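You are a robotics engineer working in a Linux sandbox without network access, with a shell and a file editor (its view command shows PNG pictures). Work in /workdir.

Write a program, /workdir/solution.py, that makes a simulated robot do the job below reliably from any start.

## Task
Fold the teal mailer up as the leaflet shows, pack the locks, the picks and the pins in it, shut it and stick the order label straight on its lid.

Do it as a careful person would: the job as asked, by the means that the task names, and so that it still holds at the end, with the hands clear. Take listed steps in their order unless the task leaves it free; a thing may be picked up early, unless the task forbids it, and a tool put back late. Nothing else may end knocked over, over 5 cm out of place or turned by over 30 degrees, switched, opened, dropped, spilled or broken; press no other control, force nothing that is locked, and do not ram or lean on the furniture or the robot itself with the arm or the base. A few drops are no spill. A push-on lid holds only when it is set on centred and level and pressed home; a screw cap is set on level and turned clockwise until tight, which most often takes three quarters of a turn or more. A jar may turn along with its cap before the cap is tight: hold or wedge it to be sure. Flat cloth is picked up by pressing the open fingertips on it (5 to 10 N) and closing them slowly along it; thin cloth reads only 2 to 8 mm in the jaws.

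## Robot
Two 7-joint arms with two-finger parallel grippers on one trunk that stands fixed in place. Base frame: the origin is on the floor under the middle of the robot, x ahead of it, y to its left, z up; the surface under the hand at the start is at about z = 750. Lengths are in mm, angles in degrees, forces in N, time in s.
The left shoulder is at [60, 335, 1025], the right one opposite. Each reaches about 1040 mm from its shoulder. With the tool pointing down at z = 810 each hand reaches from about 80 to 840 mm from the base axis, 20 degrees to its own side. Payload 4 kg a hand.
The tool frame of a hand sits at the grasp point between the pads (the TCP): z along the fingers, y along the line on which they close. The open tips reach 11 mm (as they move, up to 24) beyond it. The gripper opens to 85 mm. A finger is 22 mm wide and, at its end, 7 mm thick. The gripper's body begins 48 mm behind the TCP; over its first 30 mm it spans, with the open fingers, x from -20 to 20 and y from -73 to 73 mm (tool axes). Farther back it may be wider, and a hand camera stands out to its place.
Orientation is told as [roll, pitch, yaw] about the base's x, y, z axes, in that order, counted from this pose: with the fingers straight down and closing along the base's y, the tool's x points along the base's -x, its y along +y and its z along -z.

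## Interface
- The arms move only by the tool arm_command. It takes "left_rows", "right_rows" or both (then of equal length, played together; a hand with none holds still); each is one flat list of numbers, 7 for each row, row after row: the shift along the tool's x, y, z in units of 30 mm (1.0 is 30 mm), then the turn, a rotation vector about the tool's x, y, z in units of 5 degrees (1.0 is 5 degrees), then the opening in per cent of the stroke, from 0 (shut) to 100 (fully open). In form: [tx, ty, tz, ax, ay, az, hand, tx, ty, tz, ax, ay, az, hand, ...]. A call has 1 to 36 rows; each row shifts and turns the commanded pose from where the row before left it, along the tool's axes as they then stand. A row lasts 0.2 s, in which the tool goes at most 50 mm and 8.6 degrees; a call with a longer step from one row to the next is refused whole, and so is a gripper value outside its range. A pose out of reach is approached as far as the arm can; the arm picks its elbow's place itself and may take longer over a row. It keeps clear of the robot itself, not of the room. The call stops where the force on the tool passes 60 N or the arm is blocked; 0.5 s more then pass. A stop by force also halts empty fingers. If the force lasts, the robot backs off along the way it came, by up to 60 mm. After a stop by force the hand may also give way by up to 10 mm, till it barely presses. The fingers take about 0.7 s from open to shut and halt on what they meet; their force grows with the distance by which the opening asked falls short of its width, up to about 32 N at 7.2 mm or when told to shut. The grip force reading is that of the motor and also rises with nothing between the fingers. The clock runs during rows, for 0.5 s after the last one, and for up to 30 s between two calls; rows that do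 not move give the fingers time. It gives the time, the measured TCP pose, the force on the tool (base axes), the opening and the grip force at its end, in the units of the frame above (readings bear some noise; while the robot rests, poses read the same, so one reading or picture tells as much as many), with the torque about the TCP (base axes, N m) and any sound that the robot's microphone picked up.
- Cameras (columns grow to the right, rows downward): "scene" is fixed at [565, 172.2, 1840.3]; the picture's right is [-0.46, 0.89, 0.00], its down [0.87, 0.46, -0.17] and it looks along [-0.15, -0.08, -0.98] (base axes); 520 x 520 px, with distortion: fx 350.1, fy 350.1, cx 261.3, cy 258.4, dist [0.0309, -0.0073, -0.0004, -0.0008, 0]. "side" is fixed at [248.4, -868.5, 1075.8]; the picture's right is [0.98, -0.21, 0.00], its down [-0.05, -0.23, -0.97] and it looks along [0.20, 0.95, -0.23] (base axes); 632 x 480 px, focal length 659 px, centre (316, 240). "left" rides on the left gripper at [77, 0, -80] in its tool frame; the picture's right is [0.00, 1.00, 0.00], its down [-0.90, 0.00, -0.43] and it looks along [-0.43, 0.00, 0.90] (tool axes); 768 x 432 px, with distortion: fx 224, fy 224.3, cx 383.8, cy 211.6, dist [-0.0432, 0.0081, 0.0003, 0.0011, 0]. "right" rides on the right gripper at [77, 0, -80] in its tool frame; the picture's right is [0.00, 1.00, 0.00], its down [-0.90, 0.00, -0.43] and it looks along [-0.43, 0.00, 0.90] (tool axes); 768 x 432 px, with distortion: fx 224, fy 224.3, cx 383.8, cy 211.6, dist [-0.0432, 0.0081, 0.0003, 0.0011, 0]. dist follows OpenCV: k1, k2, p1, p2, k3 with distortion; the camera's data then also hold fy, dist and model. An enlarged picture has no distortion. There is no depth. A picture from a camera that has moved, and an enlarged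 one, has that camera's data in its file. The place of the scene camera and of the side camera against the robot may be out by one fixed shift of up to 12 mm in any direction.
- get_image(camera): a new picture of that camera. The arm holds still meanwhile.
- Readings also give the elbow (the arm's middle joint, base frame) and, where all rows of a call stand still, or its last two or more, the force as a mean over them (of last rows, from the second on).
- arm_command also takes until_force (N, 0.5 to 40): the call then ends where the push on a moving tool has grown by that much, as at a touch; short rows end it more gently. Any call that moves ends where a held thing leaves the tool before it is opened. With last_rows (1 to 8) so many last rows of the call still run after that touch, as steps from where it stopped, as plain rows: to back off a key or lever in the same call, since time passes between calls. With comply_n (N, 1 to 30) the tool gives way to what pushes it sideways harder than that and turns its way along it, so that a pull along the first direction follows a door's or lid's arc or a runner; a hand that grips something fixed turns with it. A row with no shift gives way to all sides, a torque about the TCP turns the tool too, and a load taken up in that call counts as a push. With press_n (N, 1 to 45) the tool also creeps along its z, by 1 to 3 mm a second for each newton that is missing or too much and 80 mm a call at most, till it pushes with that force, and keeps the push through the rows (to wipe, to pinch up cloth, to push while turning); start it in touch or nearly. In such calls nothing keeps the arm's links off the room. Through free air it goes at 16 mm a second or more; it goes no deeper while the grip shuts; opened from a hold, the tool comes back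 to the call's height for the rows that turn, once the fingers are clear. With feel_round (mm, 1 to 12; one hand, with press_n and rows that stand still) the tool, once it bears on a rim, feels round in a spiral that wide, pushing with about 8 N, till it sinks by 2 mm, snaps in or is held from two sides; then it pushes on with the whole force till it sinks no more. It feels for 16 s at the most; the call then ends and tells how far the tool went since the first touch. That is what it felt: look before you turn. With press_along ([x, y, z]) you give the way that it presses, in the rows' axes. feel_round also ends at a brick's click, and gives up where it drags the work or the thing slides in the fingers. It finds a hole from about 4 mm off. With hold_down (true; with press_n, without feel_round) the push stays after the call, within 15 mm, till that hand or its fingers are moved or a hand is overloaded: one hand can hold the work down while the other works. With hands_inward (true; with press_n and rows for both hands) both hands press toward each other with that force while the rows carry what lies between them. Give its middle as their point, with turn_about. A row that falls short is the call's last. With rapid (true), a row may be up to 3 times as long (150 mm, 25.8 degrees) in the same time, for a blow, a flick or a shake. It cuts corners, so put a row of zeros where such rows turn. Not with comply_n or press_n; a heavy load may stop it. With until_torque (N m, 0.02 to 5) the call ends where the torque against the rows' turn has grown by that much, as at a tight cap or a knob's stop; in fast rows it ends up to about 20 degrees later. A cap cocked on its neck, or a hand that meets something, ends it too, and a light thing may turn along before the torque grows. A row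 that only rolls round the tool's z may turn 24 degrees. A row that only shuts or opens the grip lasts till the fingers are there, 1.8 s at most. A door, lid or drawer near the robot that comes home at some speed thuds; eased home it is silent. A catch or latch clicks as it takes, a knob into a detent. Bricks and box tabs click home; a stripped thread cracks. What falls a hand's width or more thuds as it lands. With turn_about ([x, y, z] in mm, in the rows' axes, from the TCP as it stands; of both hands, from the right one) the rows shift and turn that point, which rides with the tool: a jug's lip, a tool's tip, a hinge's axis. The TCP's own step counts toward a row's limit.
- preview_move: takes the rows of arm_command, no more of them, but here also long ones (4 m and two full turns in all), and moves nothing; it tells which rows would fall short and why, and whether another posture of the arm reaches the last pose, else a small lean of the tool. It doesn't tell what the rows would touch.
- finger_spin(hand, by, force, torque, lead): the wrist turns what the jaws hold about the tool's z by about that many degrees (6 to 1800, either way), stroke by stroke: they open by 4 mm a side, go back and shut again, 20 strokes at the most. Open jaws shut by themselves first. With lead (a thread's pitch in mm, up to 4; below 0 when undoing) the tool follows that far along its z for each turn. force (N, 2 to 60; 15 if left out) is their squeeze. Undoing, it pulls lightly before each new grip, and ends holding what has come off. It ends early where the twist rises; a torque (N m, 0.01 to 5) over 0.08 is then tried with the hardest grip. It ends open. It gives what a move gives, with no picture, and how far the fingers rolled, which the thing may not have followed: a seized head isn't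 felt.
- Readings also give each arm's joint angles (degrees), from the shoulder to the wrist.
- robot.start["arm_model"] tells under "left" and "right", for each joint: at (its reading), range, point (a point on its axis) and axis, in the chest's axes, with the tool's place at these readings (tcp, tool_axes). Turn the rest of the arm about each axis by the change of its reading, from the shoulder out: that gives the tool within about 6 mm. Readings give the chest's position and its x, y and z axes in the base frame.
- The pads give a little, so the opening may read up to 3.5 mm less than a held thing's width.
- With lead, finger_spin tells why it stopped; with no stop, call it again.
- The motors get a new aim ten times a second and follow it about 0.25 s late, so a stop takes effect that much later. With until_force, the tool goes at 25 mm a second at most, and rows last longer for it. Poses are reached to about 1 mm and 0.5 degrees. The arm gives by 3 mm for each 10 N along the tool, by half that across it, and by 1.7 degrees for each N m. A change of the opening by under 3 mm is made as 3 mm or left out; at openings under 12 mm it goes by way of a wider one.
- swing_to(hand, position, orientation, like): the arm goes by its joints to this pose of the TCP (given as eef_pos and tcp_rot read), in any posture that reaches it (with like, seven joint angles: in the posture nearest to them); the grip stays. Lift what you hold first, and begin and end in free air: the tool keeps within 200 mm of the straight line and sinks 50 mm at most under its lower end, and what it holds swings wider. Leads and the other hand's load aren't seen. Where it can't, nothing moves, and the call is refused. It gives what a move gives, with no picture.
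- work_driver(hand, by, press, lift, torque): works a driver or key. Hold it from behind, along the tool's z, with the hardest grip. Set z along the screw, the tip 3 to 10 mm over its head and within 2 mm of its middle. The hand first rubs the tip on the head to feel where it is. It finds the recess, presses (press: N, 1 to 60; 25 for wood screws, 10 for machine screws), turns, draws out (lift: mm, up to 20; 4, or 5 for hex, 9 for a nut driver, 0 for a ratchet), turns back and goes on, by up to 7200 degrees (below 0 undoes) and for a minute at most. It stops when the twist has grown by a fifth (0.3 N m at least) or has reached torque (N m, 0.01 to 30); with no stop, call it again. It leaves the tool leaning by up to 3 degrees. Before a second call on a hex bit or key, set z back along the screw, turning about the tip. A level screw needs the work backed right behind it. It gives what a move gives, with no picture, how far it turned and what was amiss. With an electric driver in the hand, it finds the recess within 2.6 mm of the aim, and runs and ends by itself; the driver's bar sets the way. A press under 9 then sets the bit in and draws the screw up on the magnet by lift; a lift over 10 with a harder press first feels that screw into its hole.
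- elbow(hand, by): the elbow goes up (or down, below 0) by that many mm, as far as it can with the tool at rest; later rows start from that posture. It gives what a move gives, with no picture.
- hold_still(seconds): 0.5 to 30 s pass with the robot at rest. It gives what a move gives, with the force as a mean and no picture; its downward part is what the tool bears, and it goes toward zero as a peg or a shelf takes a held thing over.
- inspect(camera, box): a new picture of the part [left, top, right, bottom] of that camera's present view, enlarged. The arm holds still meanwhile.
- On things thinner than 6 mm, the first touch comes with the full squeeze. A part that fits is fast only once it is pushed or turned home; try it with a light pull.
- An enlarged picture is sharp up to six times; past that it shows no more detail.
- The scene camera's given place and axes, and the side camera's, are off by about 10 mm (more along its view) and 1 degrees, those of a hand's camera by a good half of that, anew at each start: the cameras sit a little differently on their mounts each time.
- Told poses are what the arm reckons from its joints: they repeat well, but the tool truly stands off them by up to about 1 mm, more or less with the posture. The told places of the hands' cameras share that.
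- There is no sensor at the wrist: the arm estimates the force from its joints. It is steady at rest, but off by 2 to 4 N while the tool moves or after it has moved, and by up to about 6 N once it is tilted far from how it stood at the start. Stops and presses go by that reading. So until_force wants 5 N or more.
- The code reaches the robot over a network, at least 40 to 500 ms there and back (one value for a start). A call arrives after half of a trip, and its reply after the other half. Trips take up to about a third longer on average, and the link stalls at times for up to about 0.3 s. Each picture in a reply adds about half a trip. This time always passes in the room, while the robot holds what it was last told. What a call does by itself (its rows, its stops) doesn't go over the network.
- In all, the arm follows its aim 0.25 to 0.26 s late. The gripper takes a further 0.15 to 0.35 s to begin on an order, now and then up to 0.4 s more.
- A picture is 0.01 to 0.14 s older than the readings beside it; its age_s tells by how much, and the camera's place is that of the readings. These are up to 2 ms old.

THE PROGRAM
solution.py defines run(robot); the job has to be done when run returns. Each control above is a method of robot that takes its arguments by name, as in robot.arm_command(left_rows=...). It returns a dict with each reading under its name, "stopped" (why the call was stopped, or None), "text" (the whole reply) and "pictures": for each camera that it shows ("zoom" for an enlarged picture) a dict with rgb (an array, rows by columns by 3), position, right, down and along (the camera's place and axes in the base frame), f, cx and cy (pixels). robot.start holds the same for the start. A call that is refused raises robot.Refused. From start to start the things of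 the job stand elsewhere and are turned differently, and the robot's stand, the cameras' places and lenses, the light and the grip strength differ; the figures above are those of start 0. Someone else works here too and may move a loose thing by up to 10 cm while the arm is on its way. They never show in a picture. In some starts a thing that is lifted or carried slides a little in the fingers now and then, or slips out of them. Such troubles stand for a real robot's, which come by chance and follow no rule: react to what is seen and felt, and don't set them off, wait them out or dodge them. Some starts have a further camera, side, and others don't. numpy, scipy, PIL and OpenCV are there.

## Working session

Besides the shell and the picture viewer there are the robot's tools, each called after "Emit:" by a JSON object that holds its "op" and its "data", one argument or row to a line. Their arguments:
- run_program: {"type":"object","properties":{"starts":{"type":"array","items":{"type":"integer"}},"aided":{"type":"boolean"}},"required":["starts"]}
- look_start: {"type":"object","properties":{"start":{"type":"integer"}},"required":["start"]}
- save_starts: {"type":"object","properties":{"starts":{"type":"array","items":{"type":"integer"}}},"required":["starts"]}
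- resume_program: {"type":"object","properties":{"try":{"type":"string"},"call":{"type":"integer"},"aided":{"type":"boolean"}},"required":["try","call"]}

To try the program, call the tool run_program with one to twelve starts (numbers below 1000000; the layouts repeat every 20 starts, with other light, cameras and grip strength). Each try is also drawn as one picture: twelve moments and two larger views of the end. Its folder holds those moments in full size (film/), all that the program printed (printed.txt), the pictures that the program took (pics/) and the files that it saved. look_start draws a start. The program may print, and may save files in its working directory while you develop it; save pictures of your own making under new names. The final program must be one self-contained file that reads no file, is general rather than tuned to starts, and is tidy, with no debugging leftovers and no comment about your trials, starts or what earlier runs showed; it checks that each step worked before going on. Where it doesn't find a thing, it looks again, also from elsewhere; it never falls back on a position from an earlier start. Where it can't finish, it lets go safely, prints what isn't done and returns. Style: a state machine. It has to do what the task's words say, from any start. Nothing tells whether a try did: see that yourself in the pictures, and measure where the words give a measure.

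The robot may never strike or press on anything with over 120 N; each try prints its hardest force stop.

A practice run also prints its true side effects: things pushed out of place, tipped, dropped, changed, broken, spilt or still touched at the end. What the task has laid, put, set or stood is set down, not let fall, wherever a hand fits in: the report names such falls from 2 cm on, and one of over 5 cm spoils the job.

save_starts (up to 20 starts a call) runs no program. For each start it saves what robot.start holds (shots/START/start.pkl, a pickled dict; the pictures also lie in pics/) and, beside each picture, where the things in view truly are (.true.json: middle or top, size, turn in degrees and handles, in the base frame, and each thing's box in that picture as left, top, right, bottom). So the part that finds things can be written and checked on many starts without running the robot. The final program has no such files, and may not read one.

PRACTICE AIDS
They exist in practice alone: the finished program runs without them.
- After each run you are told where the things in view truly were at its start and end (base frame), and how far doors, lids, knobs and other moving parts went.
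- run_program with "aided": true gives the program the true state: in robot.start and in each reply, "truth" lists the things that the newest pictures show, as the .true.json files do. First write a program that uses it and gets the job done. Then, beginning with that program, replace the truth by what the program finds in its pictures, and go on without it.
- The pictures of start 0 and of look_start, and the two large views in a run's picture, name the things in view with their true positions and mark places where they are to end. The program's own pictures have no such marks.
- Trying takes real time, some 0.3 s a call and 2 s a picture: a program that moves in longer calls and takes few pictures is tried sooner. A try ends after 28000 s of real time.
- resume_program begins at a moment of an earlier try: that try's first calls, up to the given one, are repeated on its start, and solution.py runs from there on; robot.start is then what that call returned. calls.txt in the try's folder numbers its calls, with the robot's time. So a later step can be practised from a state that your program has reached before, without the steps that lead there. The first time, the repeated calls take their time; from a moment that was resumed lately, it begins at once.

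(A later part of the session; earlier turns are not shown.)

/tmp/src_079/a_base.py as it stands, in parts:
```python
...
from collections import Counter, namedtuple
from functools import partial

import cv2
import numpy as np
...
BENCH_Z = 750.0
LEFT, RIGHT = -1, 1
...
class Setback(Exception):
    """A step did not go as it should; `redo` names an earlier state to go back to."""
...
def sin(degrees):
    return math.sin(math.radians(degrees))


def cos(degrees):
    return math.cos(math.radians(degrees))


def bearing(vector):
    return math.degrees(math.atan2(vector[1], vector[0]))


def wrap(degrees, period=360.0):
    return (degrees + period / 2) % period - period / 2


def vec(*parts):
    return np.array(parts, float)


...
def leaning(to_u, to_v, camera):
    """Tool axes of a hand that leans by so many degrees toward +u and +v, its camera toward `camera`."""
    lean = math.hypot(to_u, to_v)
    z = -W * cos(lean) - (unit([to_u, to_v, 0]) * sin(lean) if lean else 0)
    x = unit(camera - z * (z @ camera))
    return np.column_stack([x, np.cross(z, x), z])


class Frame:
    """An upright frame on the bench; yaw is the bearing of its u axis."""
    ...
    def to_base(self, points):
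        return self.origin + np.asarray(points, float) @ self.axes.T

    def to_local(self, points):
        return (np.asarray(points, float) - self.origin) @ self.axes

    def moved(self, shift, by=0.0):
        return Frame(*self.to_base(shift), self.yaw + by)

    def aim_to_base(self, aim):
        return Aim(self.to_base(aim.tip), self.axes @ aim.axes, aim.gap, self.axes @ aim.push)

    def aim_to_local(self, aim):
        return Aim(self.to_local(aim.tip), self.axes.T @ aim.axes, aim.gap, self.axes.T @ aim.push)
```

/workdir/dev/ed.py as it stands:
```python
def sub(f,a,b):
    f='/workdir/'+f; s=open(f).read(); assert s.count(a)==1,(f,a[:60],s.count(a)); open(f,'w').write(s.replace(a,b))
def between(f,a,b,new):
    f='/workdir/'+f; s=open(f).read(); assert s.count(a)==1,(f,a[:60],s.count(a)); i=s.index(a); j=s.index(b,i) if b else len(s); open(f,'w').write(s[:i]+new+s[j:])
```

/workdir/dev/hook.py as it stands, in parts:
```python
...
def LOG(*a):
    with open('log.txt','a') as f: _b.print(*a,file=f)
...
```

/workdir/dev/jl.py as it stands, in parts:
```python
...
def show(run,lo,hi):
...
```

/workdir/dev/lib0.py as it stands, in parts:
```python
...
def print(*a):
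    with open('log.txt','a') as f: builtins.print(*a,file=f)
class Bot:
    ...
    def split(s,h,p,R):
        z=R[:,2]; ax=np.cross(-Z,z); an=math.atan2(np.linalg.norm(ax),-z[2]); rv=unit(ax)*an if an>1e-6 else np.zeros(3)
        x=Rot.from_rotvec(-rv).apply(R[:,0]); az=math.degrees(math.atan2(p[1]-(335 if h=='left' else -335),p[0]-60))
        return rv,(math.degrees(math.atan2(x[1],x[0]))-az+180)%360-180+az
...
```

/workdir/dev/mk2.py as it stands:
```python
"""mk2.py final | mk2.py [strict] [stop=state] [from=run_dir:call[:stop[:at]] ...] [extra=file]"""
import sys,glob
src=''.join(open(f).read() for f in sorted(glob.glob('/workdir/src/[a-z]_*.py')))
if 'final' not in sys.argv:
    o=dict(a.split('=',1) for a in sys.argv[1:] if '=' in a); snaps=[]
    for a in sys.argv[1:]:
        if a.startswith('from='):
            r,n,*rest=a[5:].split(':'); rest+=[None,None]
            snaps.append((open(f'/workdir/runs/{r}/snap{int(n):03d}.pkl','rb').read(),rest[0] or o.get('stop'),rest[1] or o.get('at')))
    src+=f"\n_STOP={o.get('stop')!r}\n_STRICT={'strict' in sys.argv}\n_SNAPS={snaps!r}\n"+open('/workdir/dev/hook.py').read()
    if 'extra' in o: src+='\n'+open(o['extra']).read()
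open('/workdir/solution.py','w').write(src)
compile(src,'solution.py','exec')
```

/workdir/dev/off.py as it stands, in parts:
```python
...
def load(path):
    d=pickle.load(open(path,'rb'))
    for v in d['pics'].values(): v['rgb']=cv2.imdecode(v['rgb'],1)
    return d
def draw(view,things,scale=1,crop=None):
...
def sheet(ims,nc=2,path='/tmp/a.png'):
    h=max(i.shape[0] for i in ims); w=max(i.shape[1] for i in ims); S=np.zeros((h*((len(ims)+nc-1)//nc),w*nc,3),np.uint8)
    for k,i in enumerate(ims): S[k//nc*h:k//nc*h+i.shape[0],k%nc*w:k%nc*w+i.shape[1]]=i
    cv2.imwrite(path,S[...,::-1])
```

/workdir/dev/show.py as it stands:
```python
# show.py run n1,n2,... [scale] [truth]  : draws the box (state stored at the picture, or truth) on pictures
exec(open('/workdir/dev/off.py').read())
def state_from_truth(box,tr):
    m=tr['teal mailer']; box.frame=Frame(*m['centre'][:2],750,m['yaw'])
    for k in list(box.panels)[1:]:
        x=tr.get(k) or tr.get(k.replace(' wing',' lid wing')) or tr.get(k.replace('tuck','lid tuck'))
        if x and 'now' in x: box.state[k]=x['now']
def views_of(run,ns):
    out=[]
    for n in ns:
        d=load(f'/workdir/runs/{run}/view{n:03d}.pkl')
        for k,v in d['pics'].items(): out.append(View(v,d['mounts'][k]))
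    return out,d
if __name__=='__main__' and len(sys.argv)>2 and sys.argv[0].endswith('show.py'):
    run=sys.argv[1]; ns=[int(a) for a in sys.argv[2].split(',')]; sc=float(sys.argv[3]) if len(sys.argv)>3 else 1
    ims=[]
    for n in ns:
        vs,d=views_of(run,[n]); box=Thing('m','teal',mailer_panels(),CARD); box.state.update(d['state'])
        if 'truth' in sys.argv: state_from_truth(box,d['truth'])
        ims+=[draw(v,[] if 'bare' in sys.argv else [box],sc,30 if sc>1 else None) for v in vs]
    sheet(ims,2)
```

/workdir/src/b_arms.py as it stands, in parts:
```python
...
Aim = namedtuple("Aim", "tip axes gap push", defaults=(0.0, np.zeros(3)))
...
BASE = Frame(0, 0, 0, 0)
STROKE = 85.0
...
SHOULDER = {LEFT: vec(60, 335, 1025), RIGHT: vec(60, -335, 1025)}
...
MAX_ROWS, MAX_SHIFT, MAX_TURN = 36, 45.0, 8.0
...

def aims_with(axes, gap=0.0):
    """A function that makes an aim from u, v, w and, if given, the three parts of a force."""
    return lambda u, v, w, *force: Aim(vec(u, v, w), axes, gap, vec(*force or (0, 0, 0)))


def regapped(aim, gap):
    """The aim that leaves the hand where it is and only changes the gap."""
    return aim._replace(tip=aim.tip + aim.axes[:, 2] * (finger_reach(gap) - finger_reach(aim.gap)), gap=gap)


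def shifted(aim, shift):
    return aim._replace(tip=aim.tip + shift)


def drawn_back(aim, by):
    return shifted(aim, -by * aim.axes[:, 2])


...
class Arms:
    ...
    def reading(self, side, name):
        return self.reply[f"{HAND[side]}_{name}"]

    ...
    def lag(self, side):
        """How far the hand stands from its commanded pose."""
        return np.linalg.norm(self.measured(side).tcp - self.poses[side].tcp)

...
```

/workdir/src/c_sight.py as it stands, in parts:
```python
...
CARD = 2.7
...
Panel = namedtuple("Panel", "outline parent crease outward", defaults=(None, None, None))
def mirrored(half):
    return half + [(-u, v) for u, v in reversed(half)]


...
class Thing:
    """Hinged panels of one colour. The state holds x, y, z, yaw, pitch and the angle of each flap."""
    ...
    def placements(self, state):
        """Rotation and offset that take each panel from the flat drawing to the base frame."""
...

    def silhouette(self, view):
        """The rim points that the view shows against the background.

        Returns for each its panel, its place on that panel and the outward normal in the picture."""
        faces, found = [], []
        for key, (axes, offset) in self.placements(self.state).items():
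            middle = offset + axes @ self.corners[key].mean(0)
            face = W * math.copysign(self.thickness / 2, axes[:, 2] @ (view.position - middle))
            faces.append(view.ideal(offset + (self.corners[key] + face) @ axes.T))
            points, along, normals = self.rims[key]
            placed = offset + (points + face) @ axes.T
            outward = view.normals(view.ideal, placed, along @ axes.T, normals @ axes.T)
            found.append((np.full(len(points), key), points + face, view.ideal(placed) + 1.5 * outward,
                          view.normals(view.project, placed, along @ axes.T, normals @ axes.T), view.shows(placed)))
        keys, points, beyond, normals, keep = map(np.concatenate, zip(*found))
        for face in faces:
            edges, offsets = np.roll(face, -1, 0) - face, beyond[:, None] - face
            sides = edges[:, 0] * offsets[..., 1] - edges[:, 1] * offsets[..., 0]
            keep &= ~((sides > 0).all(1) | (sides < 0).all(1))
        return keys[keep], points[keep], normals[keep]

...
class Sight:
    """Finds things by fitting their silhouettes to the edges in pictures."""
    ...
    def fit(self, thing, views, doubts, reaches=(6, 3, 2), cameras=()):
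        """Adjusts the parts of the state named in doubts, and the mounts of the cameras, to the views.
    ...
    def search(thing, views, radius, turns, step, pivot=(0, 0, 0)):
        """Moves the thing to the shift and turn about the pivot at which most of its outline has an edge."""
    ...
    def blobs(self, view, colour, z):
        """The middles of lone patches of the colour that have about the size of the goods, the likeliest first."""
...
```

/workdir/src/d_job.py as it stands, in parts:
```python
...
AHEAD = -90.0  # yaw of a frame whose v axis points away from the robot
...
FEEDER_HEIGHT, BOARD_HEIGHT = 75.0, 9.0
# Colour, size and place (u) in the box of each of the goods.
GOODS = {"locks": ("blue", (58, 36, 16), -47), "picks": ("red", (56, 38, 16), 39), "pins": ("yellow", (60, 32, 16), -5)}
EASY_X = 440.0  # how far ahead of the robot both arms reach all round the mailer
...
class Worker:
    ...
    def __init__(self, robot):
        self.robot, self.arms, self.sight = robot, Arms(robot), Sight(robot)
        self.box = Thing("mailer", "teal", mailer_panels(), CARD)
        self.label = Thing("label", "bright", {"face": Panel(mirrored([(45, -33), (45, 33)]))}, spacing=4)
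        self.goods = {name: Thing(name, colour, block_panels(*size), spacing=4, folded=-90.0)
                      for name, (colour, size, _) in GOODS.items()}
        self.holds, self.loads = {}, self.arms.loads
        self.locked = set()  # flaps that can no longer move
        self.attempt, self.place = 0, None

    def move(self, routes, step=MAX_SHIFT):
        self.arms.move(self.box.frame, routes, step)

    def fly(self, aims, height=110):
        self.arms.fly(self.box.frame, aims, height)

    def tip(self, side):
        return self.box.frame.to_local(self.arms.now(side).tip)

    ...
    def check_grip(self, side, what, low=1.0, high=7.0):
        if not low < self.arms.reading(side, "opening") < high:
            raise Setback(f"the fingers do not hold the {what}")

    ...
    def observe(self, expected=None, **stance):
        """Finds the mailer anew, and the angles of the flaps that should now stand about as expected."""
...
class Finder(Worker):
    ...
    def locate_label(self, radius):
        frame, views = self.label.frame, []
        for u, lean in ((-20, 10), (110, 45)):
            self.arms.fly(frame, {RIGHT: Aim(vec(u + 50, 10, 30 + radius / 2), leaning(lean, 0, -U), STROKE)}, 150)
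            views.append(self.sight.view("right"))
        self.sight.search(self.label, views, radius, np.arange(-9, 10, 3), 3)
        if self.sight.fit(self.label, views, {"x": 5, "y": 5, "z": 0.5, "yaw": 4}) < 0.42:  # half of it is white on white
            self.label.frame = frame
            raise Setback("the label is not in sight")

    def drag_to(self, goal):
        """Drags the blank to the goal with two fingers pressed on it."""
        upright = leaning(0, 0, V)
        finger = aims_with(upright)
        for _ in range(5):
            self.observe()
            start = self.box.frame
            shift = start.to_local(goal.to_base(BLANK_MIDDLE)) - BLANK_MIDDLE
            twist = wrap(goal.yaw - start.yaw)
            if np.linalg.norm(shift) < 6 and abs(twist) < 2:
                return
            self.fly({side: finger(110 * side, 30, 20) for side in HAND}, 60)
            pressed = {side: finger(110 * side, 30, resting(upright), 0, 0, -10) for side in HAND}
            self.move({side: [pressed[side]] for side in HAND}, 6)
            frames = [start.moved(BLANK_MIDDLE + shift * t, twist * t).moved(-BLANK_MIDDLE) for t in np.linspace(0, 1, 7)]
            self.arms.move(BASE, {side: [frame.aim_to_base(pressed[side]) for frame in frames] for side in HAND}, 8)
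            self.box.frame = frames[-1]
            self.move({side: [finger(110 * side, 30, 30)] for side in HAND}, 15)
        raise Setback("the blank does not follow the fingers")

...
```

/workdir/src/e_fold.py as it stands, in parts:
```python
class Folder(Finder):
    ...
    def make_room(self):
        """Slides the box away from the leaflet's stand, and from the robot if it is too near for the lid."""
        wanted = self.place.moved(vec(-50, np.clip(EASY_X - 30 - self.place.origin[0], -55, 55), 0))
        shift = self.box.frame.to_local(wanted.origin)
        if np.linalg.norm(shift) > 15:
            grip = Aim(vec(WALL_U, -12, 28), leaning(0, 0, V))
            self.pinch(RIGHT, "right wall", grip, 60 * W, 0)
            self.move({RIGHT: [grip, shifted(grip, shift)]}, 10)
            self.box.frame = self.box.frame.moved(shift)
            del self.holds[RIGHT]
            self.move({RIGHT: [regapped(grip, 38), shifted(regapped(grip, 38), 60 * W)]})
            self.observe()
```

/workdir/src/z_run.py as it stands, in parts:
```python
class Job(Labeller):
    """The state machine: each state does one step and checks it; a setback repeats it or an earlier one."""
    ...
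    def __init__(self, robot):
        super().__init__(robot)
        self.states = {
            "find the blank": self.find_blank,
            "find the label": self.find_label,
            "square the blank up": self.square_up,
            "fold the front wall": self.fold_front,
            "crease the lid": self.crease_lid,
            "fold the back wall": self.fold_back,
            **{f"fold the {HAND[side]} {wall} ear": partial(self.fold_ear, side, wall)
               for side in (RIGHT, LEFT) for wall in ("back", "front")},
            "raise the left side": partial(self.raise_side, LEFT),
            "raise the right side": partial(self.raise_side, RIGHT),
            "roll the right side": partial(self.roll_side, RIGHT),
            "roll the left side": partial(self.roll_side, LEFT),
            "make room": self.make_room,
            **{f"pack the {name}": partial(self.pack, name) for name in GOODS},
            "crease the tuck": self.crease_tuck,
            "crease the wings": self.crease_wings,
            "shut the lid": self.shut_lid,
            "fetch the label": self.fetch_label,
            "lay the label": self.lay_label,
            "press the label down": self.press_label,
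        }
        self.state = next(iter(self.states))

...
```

```bash
cd /workdir; mkdir -p bak; cp -r src bak/src_084; cat dev/ed.py; cat > src/f_pack.py <<'E'
# A way to take one of the goods: the open hand's aim in the base frame, the width between its jaws,
# whether the thing can go into the box like that, and how far the hand stays from all else.
Grip = namedtuple("Grip", "aim span plain room")


class Packer(Folder):
    """Putting the goods into the box."""

    ASIDE = vec(-170, -5, 0)  # the bench is free where a flap of the blank lay

    def is_packed(self, thing):
        u, v, w = self.box.frame.to_local(thing.frame.origin)
        return abs(u) < 72 and abs(v) < 40 and w < 48

    def pinpoint(self, thing, views, radius):
        """Fits one of the goods within that radius of where it is thought to be and tells how well; its height takes two views."""
        self.sight.search(thing, views, radius, np.arange(-90, 90, 10), 3)
        share = self.sight.fit(thing, views, {"x": 4, "y": 4, "z": 6 if len(views) > 1 else 1, "yaw": 8}, (5, 3, 2))
        return share + 0.2 * self.is_packed(thing)  # edges blur against the box's dark floor

    def notice(self, thing, view):
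        """Puts one of the goods on the patch of its colour that it fits best; returns whether it fits any."""
        before, fits = thing.frame, []
        for place in self.sight.blobs(view, thing.colour, BENCH_Z + BOARD_HEIGHT + 12):
            thing.frame = Frame(*place + 4 * W, 0)
            fits.append((self.pinpoint(thing, [view], 9), thing.frame))
        merit, frame = max(fits, key=lambda fit: fit[0], default=(0, before))
        found = merit > 0.6 - 0.05 * self.attempt
        thing.frame = frame if found else before
        return found

    def look_closely(self, thing):
        """Fits one of the goods to two views from just above it; returns whether it is there."""
        frame = Frame(*thing.frame.origin, bearing(self.best_grip(thing).aim.axes[:, 0]))
        stances, views = [frame.aim_to_base(Aim(vec(0, v, 55), leaning(0, 0, U), STROKE)) for v in (50, -30)], []
        while min(self.room(stance, thing) for stance in stances) < 10:
            stances = [shifted(stance, 10 * W) for stance in stances]
        for stance, height in zip(stances, (190, 70)):
            self.arms.fly(BASE, {LEFT: stance}, height)
            views.append(self.sight.view("left"))
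        return self.pinpoint(thing, views, 12) > 0.45

    def spot(self, thing):
        """Looks for one of the goods and its neighbours; after a mishap, first in and around the box."""
        stances = [(-90, -20, 230), (-390, 30, 230), (-200, 0, 260), (-450, 130, 280), (-330, -60, 280)]
        for stance in stances[self.attempt == 0:]:
            self.arms.fly(Frame(*self.place.origin, AHEAD), {LEFT: Aim(vec(*stance), leaning(0, 0, V), STROKE)}, 190)
            view = self.sight.view("left")
            seen = [other for other in self.goods.values() if self.notice(other, view)]
            if thing in seen and (thing.name in self.laid and self.is_packed(thing) or self.look_closely(thing)):
                return
        raise Setback(f"the {thing.name} are not in sight")

    def room(self, aim, thing):
        """How far the hand, at an aim in the base frame, stays from the mailer and from the other goods."""
        return min(clearance(aim, other.outline()) for other in (self.box, *self.goods.values()) if other is not thing)

    def way_aside(self, thing):
        return self.box.frame.to_base(self.ASIDE + GOODS[thing.name].size[2] * W) - thing.frame.origin

    def best_grip(self, thing, plain_only=False):
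        """Upright by the sides if there is room for that; otherwise with less play, by the ends, or leaning."""
        options = []
        for quarter, lean, play in product(range(4), (0, -15, 15, -30, 30), (18, 9)):
            frame, by_ends = thing.frame.moved((0, 0, -9), 90 * quarter), quarter % 2
            span, plain = GOODS[thing.name].size[1 - by_ends], not (by_ends or lean)
            aim = frame.aim_to_base(regapped(Aim(np.zeros(3), leaning(lean, 0, U), span), span + play))
            room = min(self.room(shifted(aim, way), thing) for way in (np.zeros(3), self.way_aside(thing))[:2 - plain])
            wound = abs(wrap(frame.yaw + 45 - bearing(frame.origin - SHOULDER[LEFT]))) / 180
            # Something unseen may be in the way, so that each new attempt favours another grip.
            cost = wound + abs(lean) / 10 + 3 * (by_ends != (self.attempt == 2)) + 1.5 * ((play < 18) != (self.attempt == 1))
            if plain or not plain_only:
                options.append((min(room, 6) - cost, Grip(aim, span, plain, room)))
        return max(options, key=lambda option: option[0])[1]

    def take(self, thing, grip):
        if grip.room < 0:
            raise Setback(f"there is no room to grip the {thing.name}")
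        self.arms.fly(BASE, {LEFT: drawn_back(grip.aim, 50)}, self.tip(LEFT)[2] - 10)
        self.arms.move(BASE, {LEFT: [drawn_back(grip.aim, 20), grip.aim]}, 14)
        if self.arms.lag(LEFT) > 3.5:
            raise Setback(f"the fingers meet something beside the {thing.name}")
        shut = regapped(grip.aim, grip.span - 2.5)
        self.arms.move(BASE, {LEFT: [shut]})
        self.check_grip(LEFT, thing.name, grip.span - 1.5, grip.span + 4)
        self.loads[LEFT] = shut

    def carries(self):
        return LEFT in self.loads and self.arms.reading(LEFT, "opening") > self.loads[LEFT].gap + 1

    def put_down(self, side, aim):
        """Sets a carried thing down at an aim in the base frame."""
        self.arms.fly(BASE, {side: shifted(aim, 15 * W)}, 100)
        self.arms.move(BASE, {side: [aim]}, 8)
        del self.loads[side]
        self.arms.move(BASE, {side: [regapped(aim, aim.gap + 12), drawn_back(regapped(aim, aim.gap + 12), 70)]}, 20)

    def lay_in(self, thing):
        """Carries one of the goods over the wall and sets it down on the box's floor."""
        _, (_, width, height), u = GOODS[thing.name]
        # Beside a wall the hand leans toward the middle; between two others the fingertips stay above them.
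        lean = -18 * np.sign(u) if abs(u) > 20 else 0
        low = CARD + 1 + (7 * cos(lean) + width / 2 * abs(sin(lean)) if lean else 10)
        down = regapped(Aim(vec(u, 3, low), leaning(lean, 0, -V), width), width - 2.5)
        room_to_turn = self.tip(LEFT)[0] < -230
        if room_to_turn:
            self.fly({LEFT: Aim(vec(-170, 0, 50), leaning(0, 0, -V), down.gap)}, 50)
        self.fly({LEFT: down._replace(tip=vec(u, 3, 85))}, 85 if room_to_turn else 115)
        if not self.carries():
            raise Setback(f"the {thing.name} slipped out of the fingers")
        self.move({LEFT: [shifted(down, 25 * W), shifted(down, 10 * W), down]}, 15)
        del self.loads[LEFT]
        self.laid.add(thing.name)
        free = regapped(down, width + 5)
        self.move({LEFT: [free, drawn_back(free, 25), shifted(drawn_back(free, 25), 60 * W)]}, 25)
        thing.frame = self.box.frame.moved(vec(u, 3, CARD + height), 90)

    def pack(self, name):
        """Packs one of the goods; if it lies awkwardly, it is first moved to the free bench beside the mailer."""
        thing = self.goods[name]
        self.spot(thing)
        grip = self.best_grip(thing)
        if self.is_packed(thing) and (name in self.laid or grip.room < 2 or self.attempt > 2):
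            return
        if not grip.plain:
            self.take(thing, grip)
            self.put_down(LEFT, shifted(self.loads[LEFT], self.way_aside(thing)))
            self.observe()
            self.spot(thing)
            grip = self.best_grip(thing, plain_only=True)
        self.take(thing, grip)
        self.lay_in(thing)
        self.fly({LEFT: Aim(vec(GOODS[name].place / 2, 25, 125), leaning(0, 0, -V), STROKE)})
        if self.pinpoint(thing, [self.sight.view("left")], 15) < 0.55 or not self.is_packed(thing):
            raise Setback(f"the {name} are not seen in the box")


E
python3 - <<'E'
exec(open('dev/ed.py').read())
sub('src/a_base.py','from functools import partial\n','from functools import partial\nfrom itertools import product\n')
sub('src/b_arms.py','''def aims_with(''','''def clearance(aim, points):
    """How far the points stay from the hand, with its camera, at that aim and on its straight way there."""
    x, y, z = ((points - aim.tip) @ aim.axes).T
    wide = aim.gap / 2 + np.interp(-z, (20, 38, 62), (7, 16, 31))
    thick = np.interp(-z, (38, 55, 95, 100), (11, 20, 20, 40))
    return np.max([z, abs(y) - wide, -x - thick, x - np.interp(-z, (38, 55, 70, 75), (11, 20, 20, 100))], 0).min()


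def aims_with(''')
sub('src/c_sight.py','''    def silhouette(self, view):''','''    def outline(self):
        """Points along the edges of all panels."""
        return np.concatenate([offset + self.rims[key][0] @ axes.T for key, (axes, offset) in self.placements(self.state).items()])

    def silhouette(self, view):''')
sub('src/d_job.py','''# Colour, size and place (u) in the box of each of the goods.
GOODS = {"locks": ("blue", (58, 36, 16), -47), "picks": ("red", (56, 38, 16), 39), "pins": ("yellow", (60, 32, 16), -5)}''',
'''Carton = namedtuple("Carton", "colour size place")  # place is its u in the box
GOODS = {"locks": Carton("blue", (58, 36, 16), -47), "picks": Carton("red", (56, 38, 16), 39),
         "pins": Carton("yellow", (60, 32, 16), -5)}''')
sub('src/d_job.py','''        self.locked = set()  # flaps that can no longer move
''','''        self.locked, self.laid = set(), set()  # flaps that can no longer move; goods that were set down in the box
''')
sub('src/z_run.py','''            "make room": self.make_room,
            **{f"pack the {name}": partial(self.pack, name) for name in GOODS},
''','''            **{f"pack the {name}": partial(self.pack, name) for name in GOODS},
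            "make room": self.make_room,
''')
sub('src/e_fold.py','''        wanted = self.place.moved(vec(-50''','''        self.observe()
        wanted = self.place.moved(vec(-50''')
sub('src/e_fold.py','''            self.move({RIGHT: [regapped(grip, 38), shifted(regapped(grip, 38), 60 * W)]})
            self.observe()
''','''            self.move({RIGHT: [regapped(grip, 38), shifted(regapped(grip, 38), 60 * W)]})
''')
E
python3 - <<'E'
import pickle
d=pickle.load(open('/workdir/shots/0/start.pkl','rb')); print(d['arm_model']['left']['range'])
E
```

```text
def sub(f,a,b):
    f='/workdir/'+f; s=open(f).read(); assert s.count(a)==1,(f,a[:60],s.count(a)); open(f,'w').write(s.replace(a,b))
def between(f,a,b,new):
    f='/workdir/'+f; s=open(f).read(); assert s.count(a)==1,(f,a[:60],s.count(a)); i=s.index(a); j=s.index(b,i) if b else len(s); open(f,'w').write(s[:i]+new+s[j:])
[[-175.0, 175.0], [-126.0, 126.0], [-175.0, 175.0], [2.0, 145.0], [-175.0, 175.0], [-117.0, 117.0], [-175.0, 175.0]]
```

```bash
cd /workdir; python3 - <<'E'
exec(open('dev/ed.py').read())
sub('src/f_pack.py','''            seen = [other for other in self.goods.values() if self.notice(other, view)]
            if thing in seen and (thing.name in self.laid and self.is_packed(thing) or self.look_closely(thing)):
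''','''            seen = [other for other in self.goods.values()
                    if (other is thing or other.name not in self.laid) and self.notice(other, view)]
            if thing in seen and (thing.name in self.laid and self.is_packed(thing) or self.look_closely(thing)):
''')
E
cat > /tmp/t3.py <<'E'
exec(open('/workdir/dev/off.py').read())
class R: 
    start=pickle.load(open('/workdir/shots/0/start.pkl','rb'))
j=Job(R)
j.box.frame=Frame(450,80,750,-90)
j.box.state.update({k:90 for k in list(j.box.panels)[1:]}); j.box.state.update({'lid':-30,'tuck':0,'left wing':0,'right wing':0})
t=j.goods['locks']
for u,v,yaw,top in ((-400,0,90,25),(-400,0,0,25),(-190,69,30,16),(-140,69,30,16),(-140,69,90,16),(-116,22,-72,16),(-108,0,90,16),(-120,0,45,16),(-120,0,0,16),(-135,0,90,16),(-170,-5,90,16),(-170,-5,0,16),(-170,-5,45,16),(-170,-5,-45,16),(-60,0,90,19),(-47,0,90,19),(-40,0,90,19),(-30,0,90,19),(0,0,70,19),(0,0,45,19),(0,0,0,19),(-47,0,90,35)):
    t.frame=j.box.frame.moved(vec(u,v,top),yaw); t0=time.time(); g=j.best_grip(t); a=j.box.frame.aim_to_local(g.aim)
    frame = Frame(*t.frame.origin, bearing(g.aim.axes[:, 0]))
    st=[frame.aim_to_base(Aim(vec(0, v, 55), leaning(0, 0, U), STROKE)) for v in (50, -30)]
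    while min(j.room(s, t) for s in st) < 10: st = [shifted(s, 10 * W) for s in st]
    print((u,v,yaw),'span',g.span,'gap',a.gap,'plain',g.plain,'room %.1f'%g.room,'z',a.axes[:,2].round(2),'cam %.0f'%bearing(a.axes[:,0]),'stance',st[0].tip[2]-750,'%.2fs'%(time.time()-t0))
lean=18;width=36;low=CARD+1+7*cos(lean)+18*sin(lean)
print(j.room(j.box.frame.aim_to_base(Aim(vec(-47,3,low),leaning(18,0,-V),41)),t))
E
python3 /tmp/t3.py; grep "^==" runs/084_start19/log.txt | tail -7;  grep "^==" runs/084_start11/log.txt | tail -7
```

```text
(-400, 0, 90) span 36 gap 54 plain True room 218.5 z [ 0.  0. -1.] cam 90 stance 80.0 0.09s
(-400, 0, 0) span 36 gap 54 plain True room 176.5 z [ 0.  0. -1.] cam 0 stance 80.0 0.08s
(-190, 69, 30) span 36 gap 54 plain True room 24.6 z [ 0.  0. -1.] cam -150 stance 71.0 0.09s
(-140, 69, 30) span 36 gap 54 plain False room 18.7 z [ 0.2  0.1 -1. ] cam -150 stance 121.0 0.09s
(-140, 69, 90) span 58 gap 76 plain False room 14.2 z [ 0.3 -0.  -1. ] cam 180 stance 131.0 0.09s
(-116, 22, -72) span 58 gap 76 plain False room 9.1 z [ 0.2  0.1 -1. ] cam -162 stance 131.0 0.09s
(-108, 0, 90) span 58 gap 76 plain False room 11.4 z [ 0.5 -0.  -0.9] cam 180 stance 131.0 0.09s
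(-120, 0, 45) span 36 gap 54 plain False room 5.3 z [ 0.3  0.3 -0.9] cam 45 stance 81.0 0.08s
(-120, 0, 0) span 36 gap 54 plain False room 8.8 z [ 0.3  0.  -1. ] cam -0 stance 141.0 0.10s
(-135, 0, 90) span 58 gap 76 plain False room 8.8 z [ 0.3 -0.  -1. ] cam -0 stance 141.0 0.10s
(-170, -5, 90) span 36 gap 54 plain True room 33.4 z [ 0.  0. -1.] cam -90 stance 71.0 0.08s
(-170, -5, 0) span 36 gap 54 plain True room 13.8 z [ 0.  0. -1.] cam 0 stance 111.0 0.09s
(-170, -5, 45) span 36 gap 54 plain True room 26.3 z [ 0.  0. -1.] cam -135 stance 71.0 0.08s
(-170, -5, -45) span 36 gap 54 plain True room 27.1 z [ 0.  0. -1.] cam -45 stance 101.0 0.09s
(-60, 0, 90) span 58 gap 67 plain False room -2.5 z [ 0.  0. -1.] cam -0 stance 164.0 0.10s
(-47, 0, 90) span 58 gap 67 plain False room -2.1 z [ 0.  0. -1.] cam -0 stance 154.0 0.09s
(-40, 0, 90) span 36 gap 45 plain True room -1.8 z [ 0.  0. -1.] cam -90 stance 74.0 0.08s
(-30, 0, 90) span 36 gap 54 plain True room 4.7 z [ 0.  0. -1.] cam -90 stance 74.0 0.08s
(0, 0, 70) span 36 gap 54 plain True room 18.8 z [ 0.  0. -1.] cam -110 stance 74.0 0.08s
(0, 0, 45) span 36 gap 54 plain True room 7.8 z [ 0.  0. -1.] cam -135 stance 74.0 0.09s
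(0, 0, 0) span 36 gap 54 plain True room 4.7 z [ 0.  0. -1.] cam 0 stance 154.0 0.11s
(-47, 0, 90) span 58 gap 67 plain False room 6.7 z [ 0.  0. -1.] cam -0 stance 160.0 0.10s
10.42635808431578
== roll the right side #170 t=402 try 0 real=1354
== roll the left side #189 t=444 try 0 real=1492
== make room #212 t=495 try 0 real=1656
== pack the locks #220 t=511 try 0 real=1689
== pack the locks #226 t=517 try 1 real=1699
== pack the locks #232 t=523 try 2 real=1710
== pack the locks #264 t=576 try 3 real=1807
== roll the right side #154 t=398 try 0 real=1268
== roll the left side #173 t=445 try 0 real=1399
== make room #197 t=502 try 0 real=1575
== pack the locks #205 t=520 try 0 real=1611
== pack the locks #211 t=527 try 1 real=1622
== pack the locks #217 t=534 try 2 real=1636
== pack the locks #244 t=578 try 3 real=1706
```

```bash
cd /workdir; python3 dev/mk2.py stop="crease the tuck" "from=084_start19:264" "from=084_start11:217"; grep -n "^#23[0-9]\|^#22[0-9]\|^#21[7-9]" runs/084_start11/log.txt | cut -c1-170
```

```text
217:#218 spot l[-341 75 230] swl=-19 | 
219:#220 take l[-341 167 80] | 
220:#222 take l[-279 116 79] | 
222:#224 take l[-303 134 21] | 
223:#225 take l[-303 134 16] op57.6/6N | 
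224:#226 put_down l[-184 0 22] op57.6/5N | locks(-184,-0,22;2,t0)
225:#227 put_down l[-184 0 7] op57.6/6N | locks(-184,-0,8;2,t0)
226:#228 put_down l[-185 -0 82] | 
227:#229 spot l[-341 74 229] | 
229:#231 spot l[-149 50 260] | 
231:#233 take l[-184 54 80] | 
232:#235 take l[-183 -26 80] | 
234:#237 take l[-183 0 10] | locks(-140,69,8;-0,t0)
235:#238 take l[-183 0 7] | 
```

Emit:
{"op": "resume_program", "data": {
  "try": "084_start19",
  "call": 264,
  "aided": true
}}

```text
start 19: the program ran to its end; ended at 698 s after 67 calls; force stops 0; side effects: none; picture: runs/085_start19/film.png
truly, at the start (base frame, mm): teal mailer middle [444.0, 104.0, 751.0], turned -87.0 degrees; locks middle [397.0, 364.0, 767.0], turned 178.0 degrees; teal mailer inside top [448.0, 104.0, 753.0], turned -87.0 degrees; picks middle [409.0, 504.0, 767.0], turned 180.0 degrees; pins middle [403.0, 434.0, 767.0], turned 171.0 degrees; order label middle [414.0, -251.0, 825.0], turned -90.0 degrees; teal mailer right front ear middle [373.0, -8.0, 751.0], turned to -0.0 degrees (shut 90.0, open 0.0); teal mailer front wall middle [366.0, 99.0, 751.0], turned to 0.0 degrees (shut 90.0, open 0.0); teal mailer right outer wall middle [451.0, -12.0, 751.0], turned to -0.0 degrees (shut 90.0, open 0.0); teal mailer right wall top middle [453.0, -43.0, 751.0], turned to -0.0 degrees (shut 90.0, open 0.0); teal mailer right inner wall middle [455.0, -73.0, 751.0], turned to -0.0 degrees (shut 90.0, open 0.0); teal mailer right back ear middle [528.0, 1.0, 751.0], turned to 0.0 degrees (shut 90.0, open 0.0); parcel middle [642.0, 620.0, 785.0], turned -90.0 degrees; teal mailer back wall middle [523.0, 109.0, 751.0], turned to -0.0 degrees (shut 90.0, open 0.0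); teal mailer left front ear middle [361.0, 206.0, 751.0], turned to -0.0 degrees (shut 90.0, open 0.0); goods board middle [403.0, 434.0, 754.0], turned 175.0 degrees
truly, at the end (base frame, mm): teal mailer middle [409.0, 121.0, 751.0], turned -90.0 degrees; locks middle [412.0, 172.0, 761.0], turned 1.0 degrees; teal mailer inside top [413.0, 121.0, 753.0], turned -90.0 degrees; picks middle [414.0, 82.0, 761.0], turned 0.0 degrees; pins middle [410.0, 127.0, 761.0], turned 2.0 degrees; order label middle [414.0, -251.0, 825.0], turned -90.0 degrees; teal mailer right wall top middle [409.0, 35.0, 806.0], turned to 92.4 degrees (shut 90.0, open 0.0); teal mailer left wall top middle [409.0, 206.0, 806.0], turned to 94.6 degrees (shut 90.0, open 0.0); teal mailer right lid wing middle [486.0, 24.0, 850.0], turned to 1.1 degrees (shut 90.0, open 0.0); teal mailer left lid wing middle [486.0, 218.0, 850.0], turned to -0.4 degrees (shut 90.0, open 0.0); teal mailer right front ear middle [379.0, 36.0, 778.0], turned to 89.4 degrees (shut 90.0, open 0.0); teal mailer left front ear middle [379.0, 206.0, 778.0], turned to 89.4 degrees (shut 90.0, open 0.0); teal mailer right outer wall middle [409.0, 32.0, 779.0], turned to 89.5 degrees (shut 90.0, open 0.0); teal mailer left outer wall middle [409.0, 209.0, 779.0], turned to 89.5 degrees (shut 90.0, open 0.0); teal mailer right inner wall middle [409.0, 39.0, 780.0], turned to 86.9 degrees (shut 90.0, open 0.0); teal mailer left inner wall middle [409.0, 202.0, 779.0], turned to 84.6 degrees (shut 90.0, open 0.0)
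truly, parts that move: teal mailer right front ear turns from 90 (shut) to 0 (open) degrees: -0 at the start, -58.8 to 151.9 on the way, 89.4 at the end; teal mailer front wall turns from 90 (shut) to 0 (open) degrees: 0 at the start, 0 to 154.9 on the way, 89.3 at the end; teal mailer right outer wall turns from 90 (shut) to 0 (open) degrees: -0 at the start, -0 to 90.5 on the way, 89.5 at the end; teal mailer right wall top turns from 90 (shut) to 0 (open) degrees: -0 at the start, -3.4 to 95 on the way, 92.4 at the end; teal mailer right inner wall turns from 90 (shut) to 0 (open) degrees: -0 at the start, -0 to 109.4 on the way, 86.9 at the end; teal mailer right back ear turns from 90 (shut) to 0 (open) degrees: 0 at the start, -1.3 to 154.5 on the way, 89.4 at the end; teal mailer back wall turns from 90 (shut) to 0 (open) degrees: -0 at the start, -0 to 137.1 on the way, 89.2 at the end; teal mailer left front ear turns from 90 (shut) to 0 (open) degrees: -0 at the start, -58.8 to 151.6 on the way, 89.4 at the end
```

```bash
cd /workdir; python3 - <<'E'
exec(open('dev/ed.py').read())
between('src/f_pack.py','        room_to_turn = self.tip(LEFT)[0] < -230','        del self.loads[LEFT]\n        self.laid','''        room_to_turn = self.tip(LEFT)[0] < -230
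        self.fly({LEFT: Aim(vec(-170, 0, 50), leaning(0, 0, -V), down.gap)}, 50 if room_to_turn else 115)
        over_wall = [down._replace(tip=vec(across, 3, low + 66)) for across in (-128, -50)]
        self.move({LEFT: [*over_wall, shifted(down, 25 * W), shifted(down, 10 * W), down]}, 27)
        if not self.carries():
            raise Setback(f"the {thing.name} slipped out of the fingers")
''')
sub('src/f_pack.py','if grip.room < 0:','if grip.room < self.TIGHT:')
sub('src/f_pack.py','grip.room < 2 or','grip.room < self.TIGHT or')
sub('src/f_pack.py','''blank lay
''','''blank lay
    TIGHT = -3.0  # the least room with which a grip is tried; card walls give a little
''')
E
sed -n '/== pack the locks/,/== pack the picks/p' runs/085_start19/log.txt | cut -c1-200
cat > /tmp/t4.py <<'E'
exec(open('/workdir/dev/show.py').read().split("if __name__")[0])
vs,d=views_of('084_start12',[15,17])
t=Thing("label", "bright", {"face": Panel(mirrored([(45, -33), (45, 33)]))}, spacing=4)
x=d['truth']['order label']
t.frame=Frame(*x['centre'],x['yaw'])
s=Sight(None)
print(s.fit(t,vs,{"x": 5, "y": 5, "z": 0.5, "yaw": 4}), t.state)
sheet([draw(v,[t],3,40) for v in vs],2)
E
python3 /tmp/t4.py
```

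```text
== pack the locks #264 t=577 try 0 real=1196
#265 spot l[-341 24 230] | 
  SEEN locks 1.00 0.0s [-3.1 -3.9 -8.7] -0.4
  SEEN locks 0.17 0.1s [  2.6 -13.4  -9. ] 88.7
  SEEN picks 0.77 0.1s [-0.7  0.7 -0.1] -1.0
  SEEN pins 0.90 0.1s [ 0.4  0.4 -0.1] -0.8
#267 look_closely l[-105 -25 128] | 
#269 look_closely l[-130 52 129] swl=-7 | 
  SEEN locks 0.95 0.1s [ 0.5  1.1 -0.6] -0.1
#271 take l[-128 17 60] | 
#272 take l[-116 21 12] | 
#273 take l[-115 21 7] op57.5/5N | 
#274 put_down l[-170 -5 21] op57.5/6N | locks(-172,-6,22;-72,t0)
#275 put_down l[-171 -4 7] op57.5/6N | locks(-172,-5,8;-72,t0)
#276 put_down l[-188 -11 76] | 
#277 observe l[-165 -40 150] r[165 -40 150] swl=12 | 
  SEEN mailer 0.77 0.4s err(0.2,-0.5;-0.1) Ltop=90/95 Linner=90/85
#280 spot l[-341 25 230] | 
  SEEN locks 0.21 0.1s [-25.6  -4.1  -9.1] 12.1
  SEEN picks 0.83 0.1s [0.  0.9 0. ] -0.5
  SEEN pins 0.90 0.1s [0.5 0.6 0. ] -0.2
#282 spot l[-150 -7 259] | 
  SEEN locks 0.94 0.1s [-1.4  0.6 -8.9] -1.1
  SEEN picks 0.91 0.1s [ 0.6  0.7 -0. ] -0.1
  SEEN pins 0.97 0.1s [ 1.3 -1.4 -0.1] -1.6
#284 look_closely l[-219 -19 79] | 
#286 look_closely l[-143 7 79] | 
  SEEN locks 0.78 0.1s [ 0.2  0.2 -2. ] -1.2
#288 take l[-171 -4 62] | 
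#289 take l[-172 -4 11] | 
#290 take l[-172 -4 8] op36.1/8N | 
#291 lay_in l[-47 3 84] op36.1/8N swl=31 | locks(-47,3,84;89,t18)
#292 lay_in swl=12 elbow | 
#293 lay_in l[-47 3 16] op36.1/8N | locks(-47,3,16;89,t18)
#294 lay_in l[-40 2 100] | locks(-48,3,11;91,t0)
#295 pack l[-24 25 124] | 
  SEEN locks 0.97 0.1s [-0.1  0.3  0.3] -0.8
== pack the picks #296 t=635 try 0 real=1277
0.40441176470588236 {'x': 541.4244674399569, 'y': -302.56926946563374, 'z': 825.9140361494232, 'yaw': -90.41449899909416, 'pitch': 0.0}
```

View /tmp/a.png

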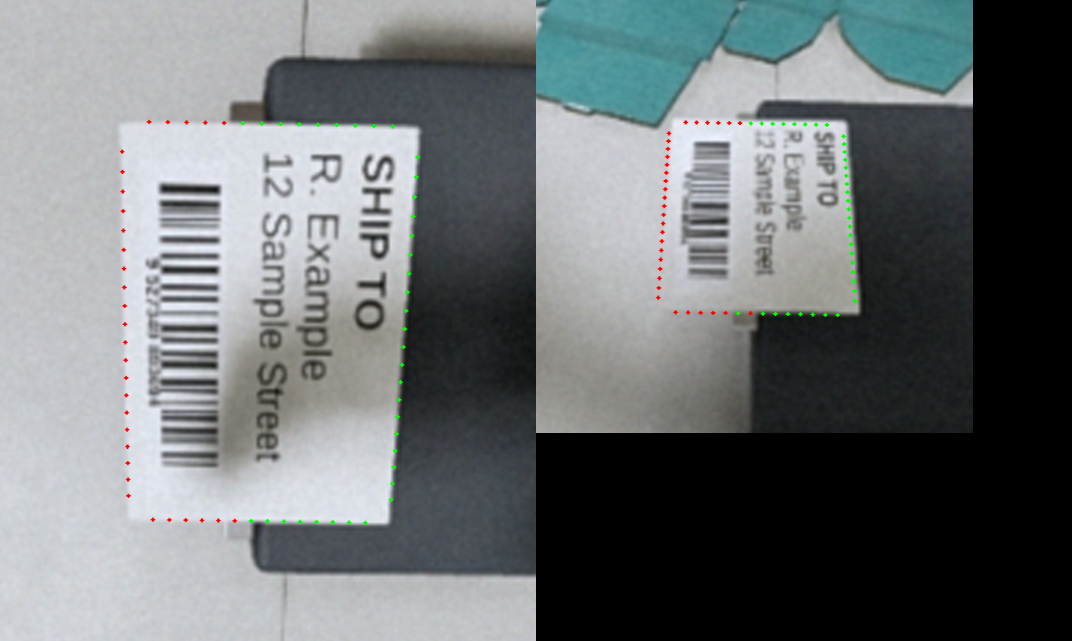

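```bash
cd /workdir; sed -i 's/"z": 0.5, "yaw": 4}) < 0.42:/"z": 0.5, "yaw": 4}) < 0.33:/' src/d_job.py; cat > dev/x_drop.py <<'E'
_lay=Job.lay_in; _done=set()
def _lay_in(self,thing):
    if thing.name in _done: return _lay(self,thing)
    _done.add(thing.name); move=self.move
    rng=np.random.default_rng(int(abs(sum(self.robot.start['left_joint angles']))*10)+len(_done))
    goal=GOODS[thing.name].place
    def cut(routes,step=MAX_SHIFT):
        a,b,c=routes[LEFT][:3]; u=rng.uniform(-128,max(goal-25,-50))
        if u<=-50: way=[a,a._replace(tip=vec(u,3,a.tip[2]))]
        else: way=[a,b,b._replace(tip=b.tip+(c.tip-b.tip)*(u+50)/(goal+50))]
        move({LEFT:way},step); LOG('DROP',thing.name,way[-1].tip)
        move({LEFT:[regapped(way[-1],way[-1].gap+10)]}); del self.loads[LEFT]
        raise Setback('injected slip')
    self.move=cut
    try: _lay(self,thing)
    finally: del self.move
Job.lay_in=_lay_in
E
python3 dev/mk2.py stop="crease the wings" extra=dev/x_drop.py
```

```text
(no output)
```

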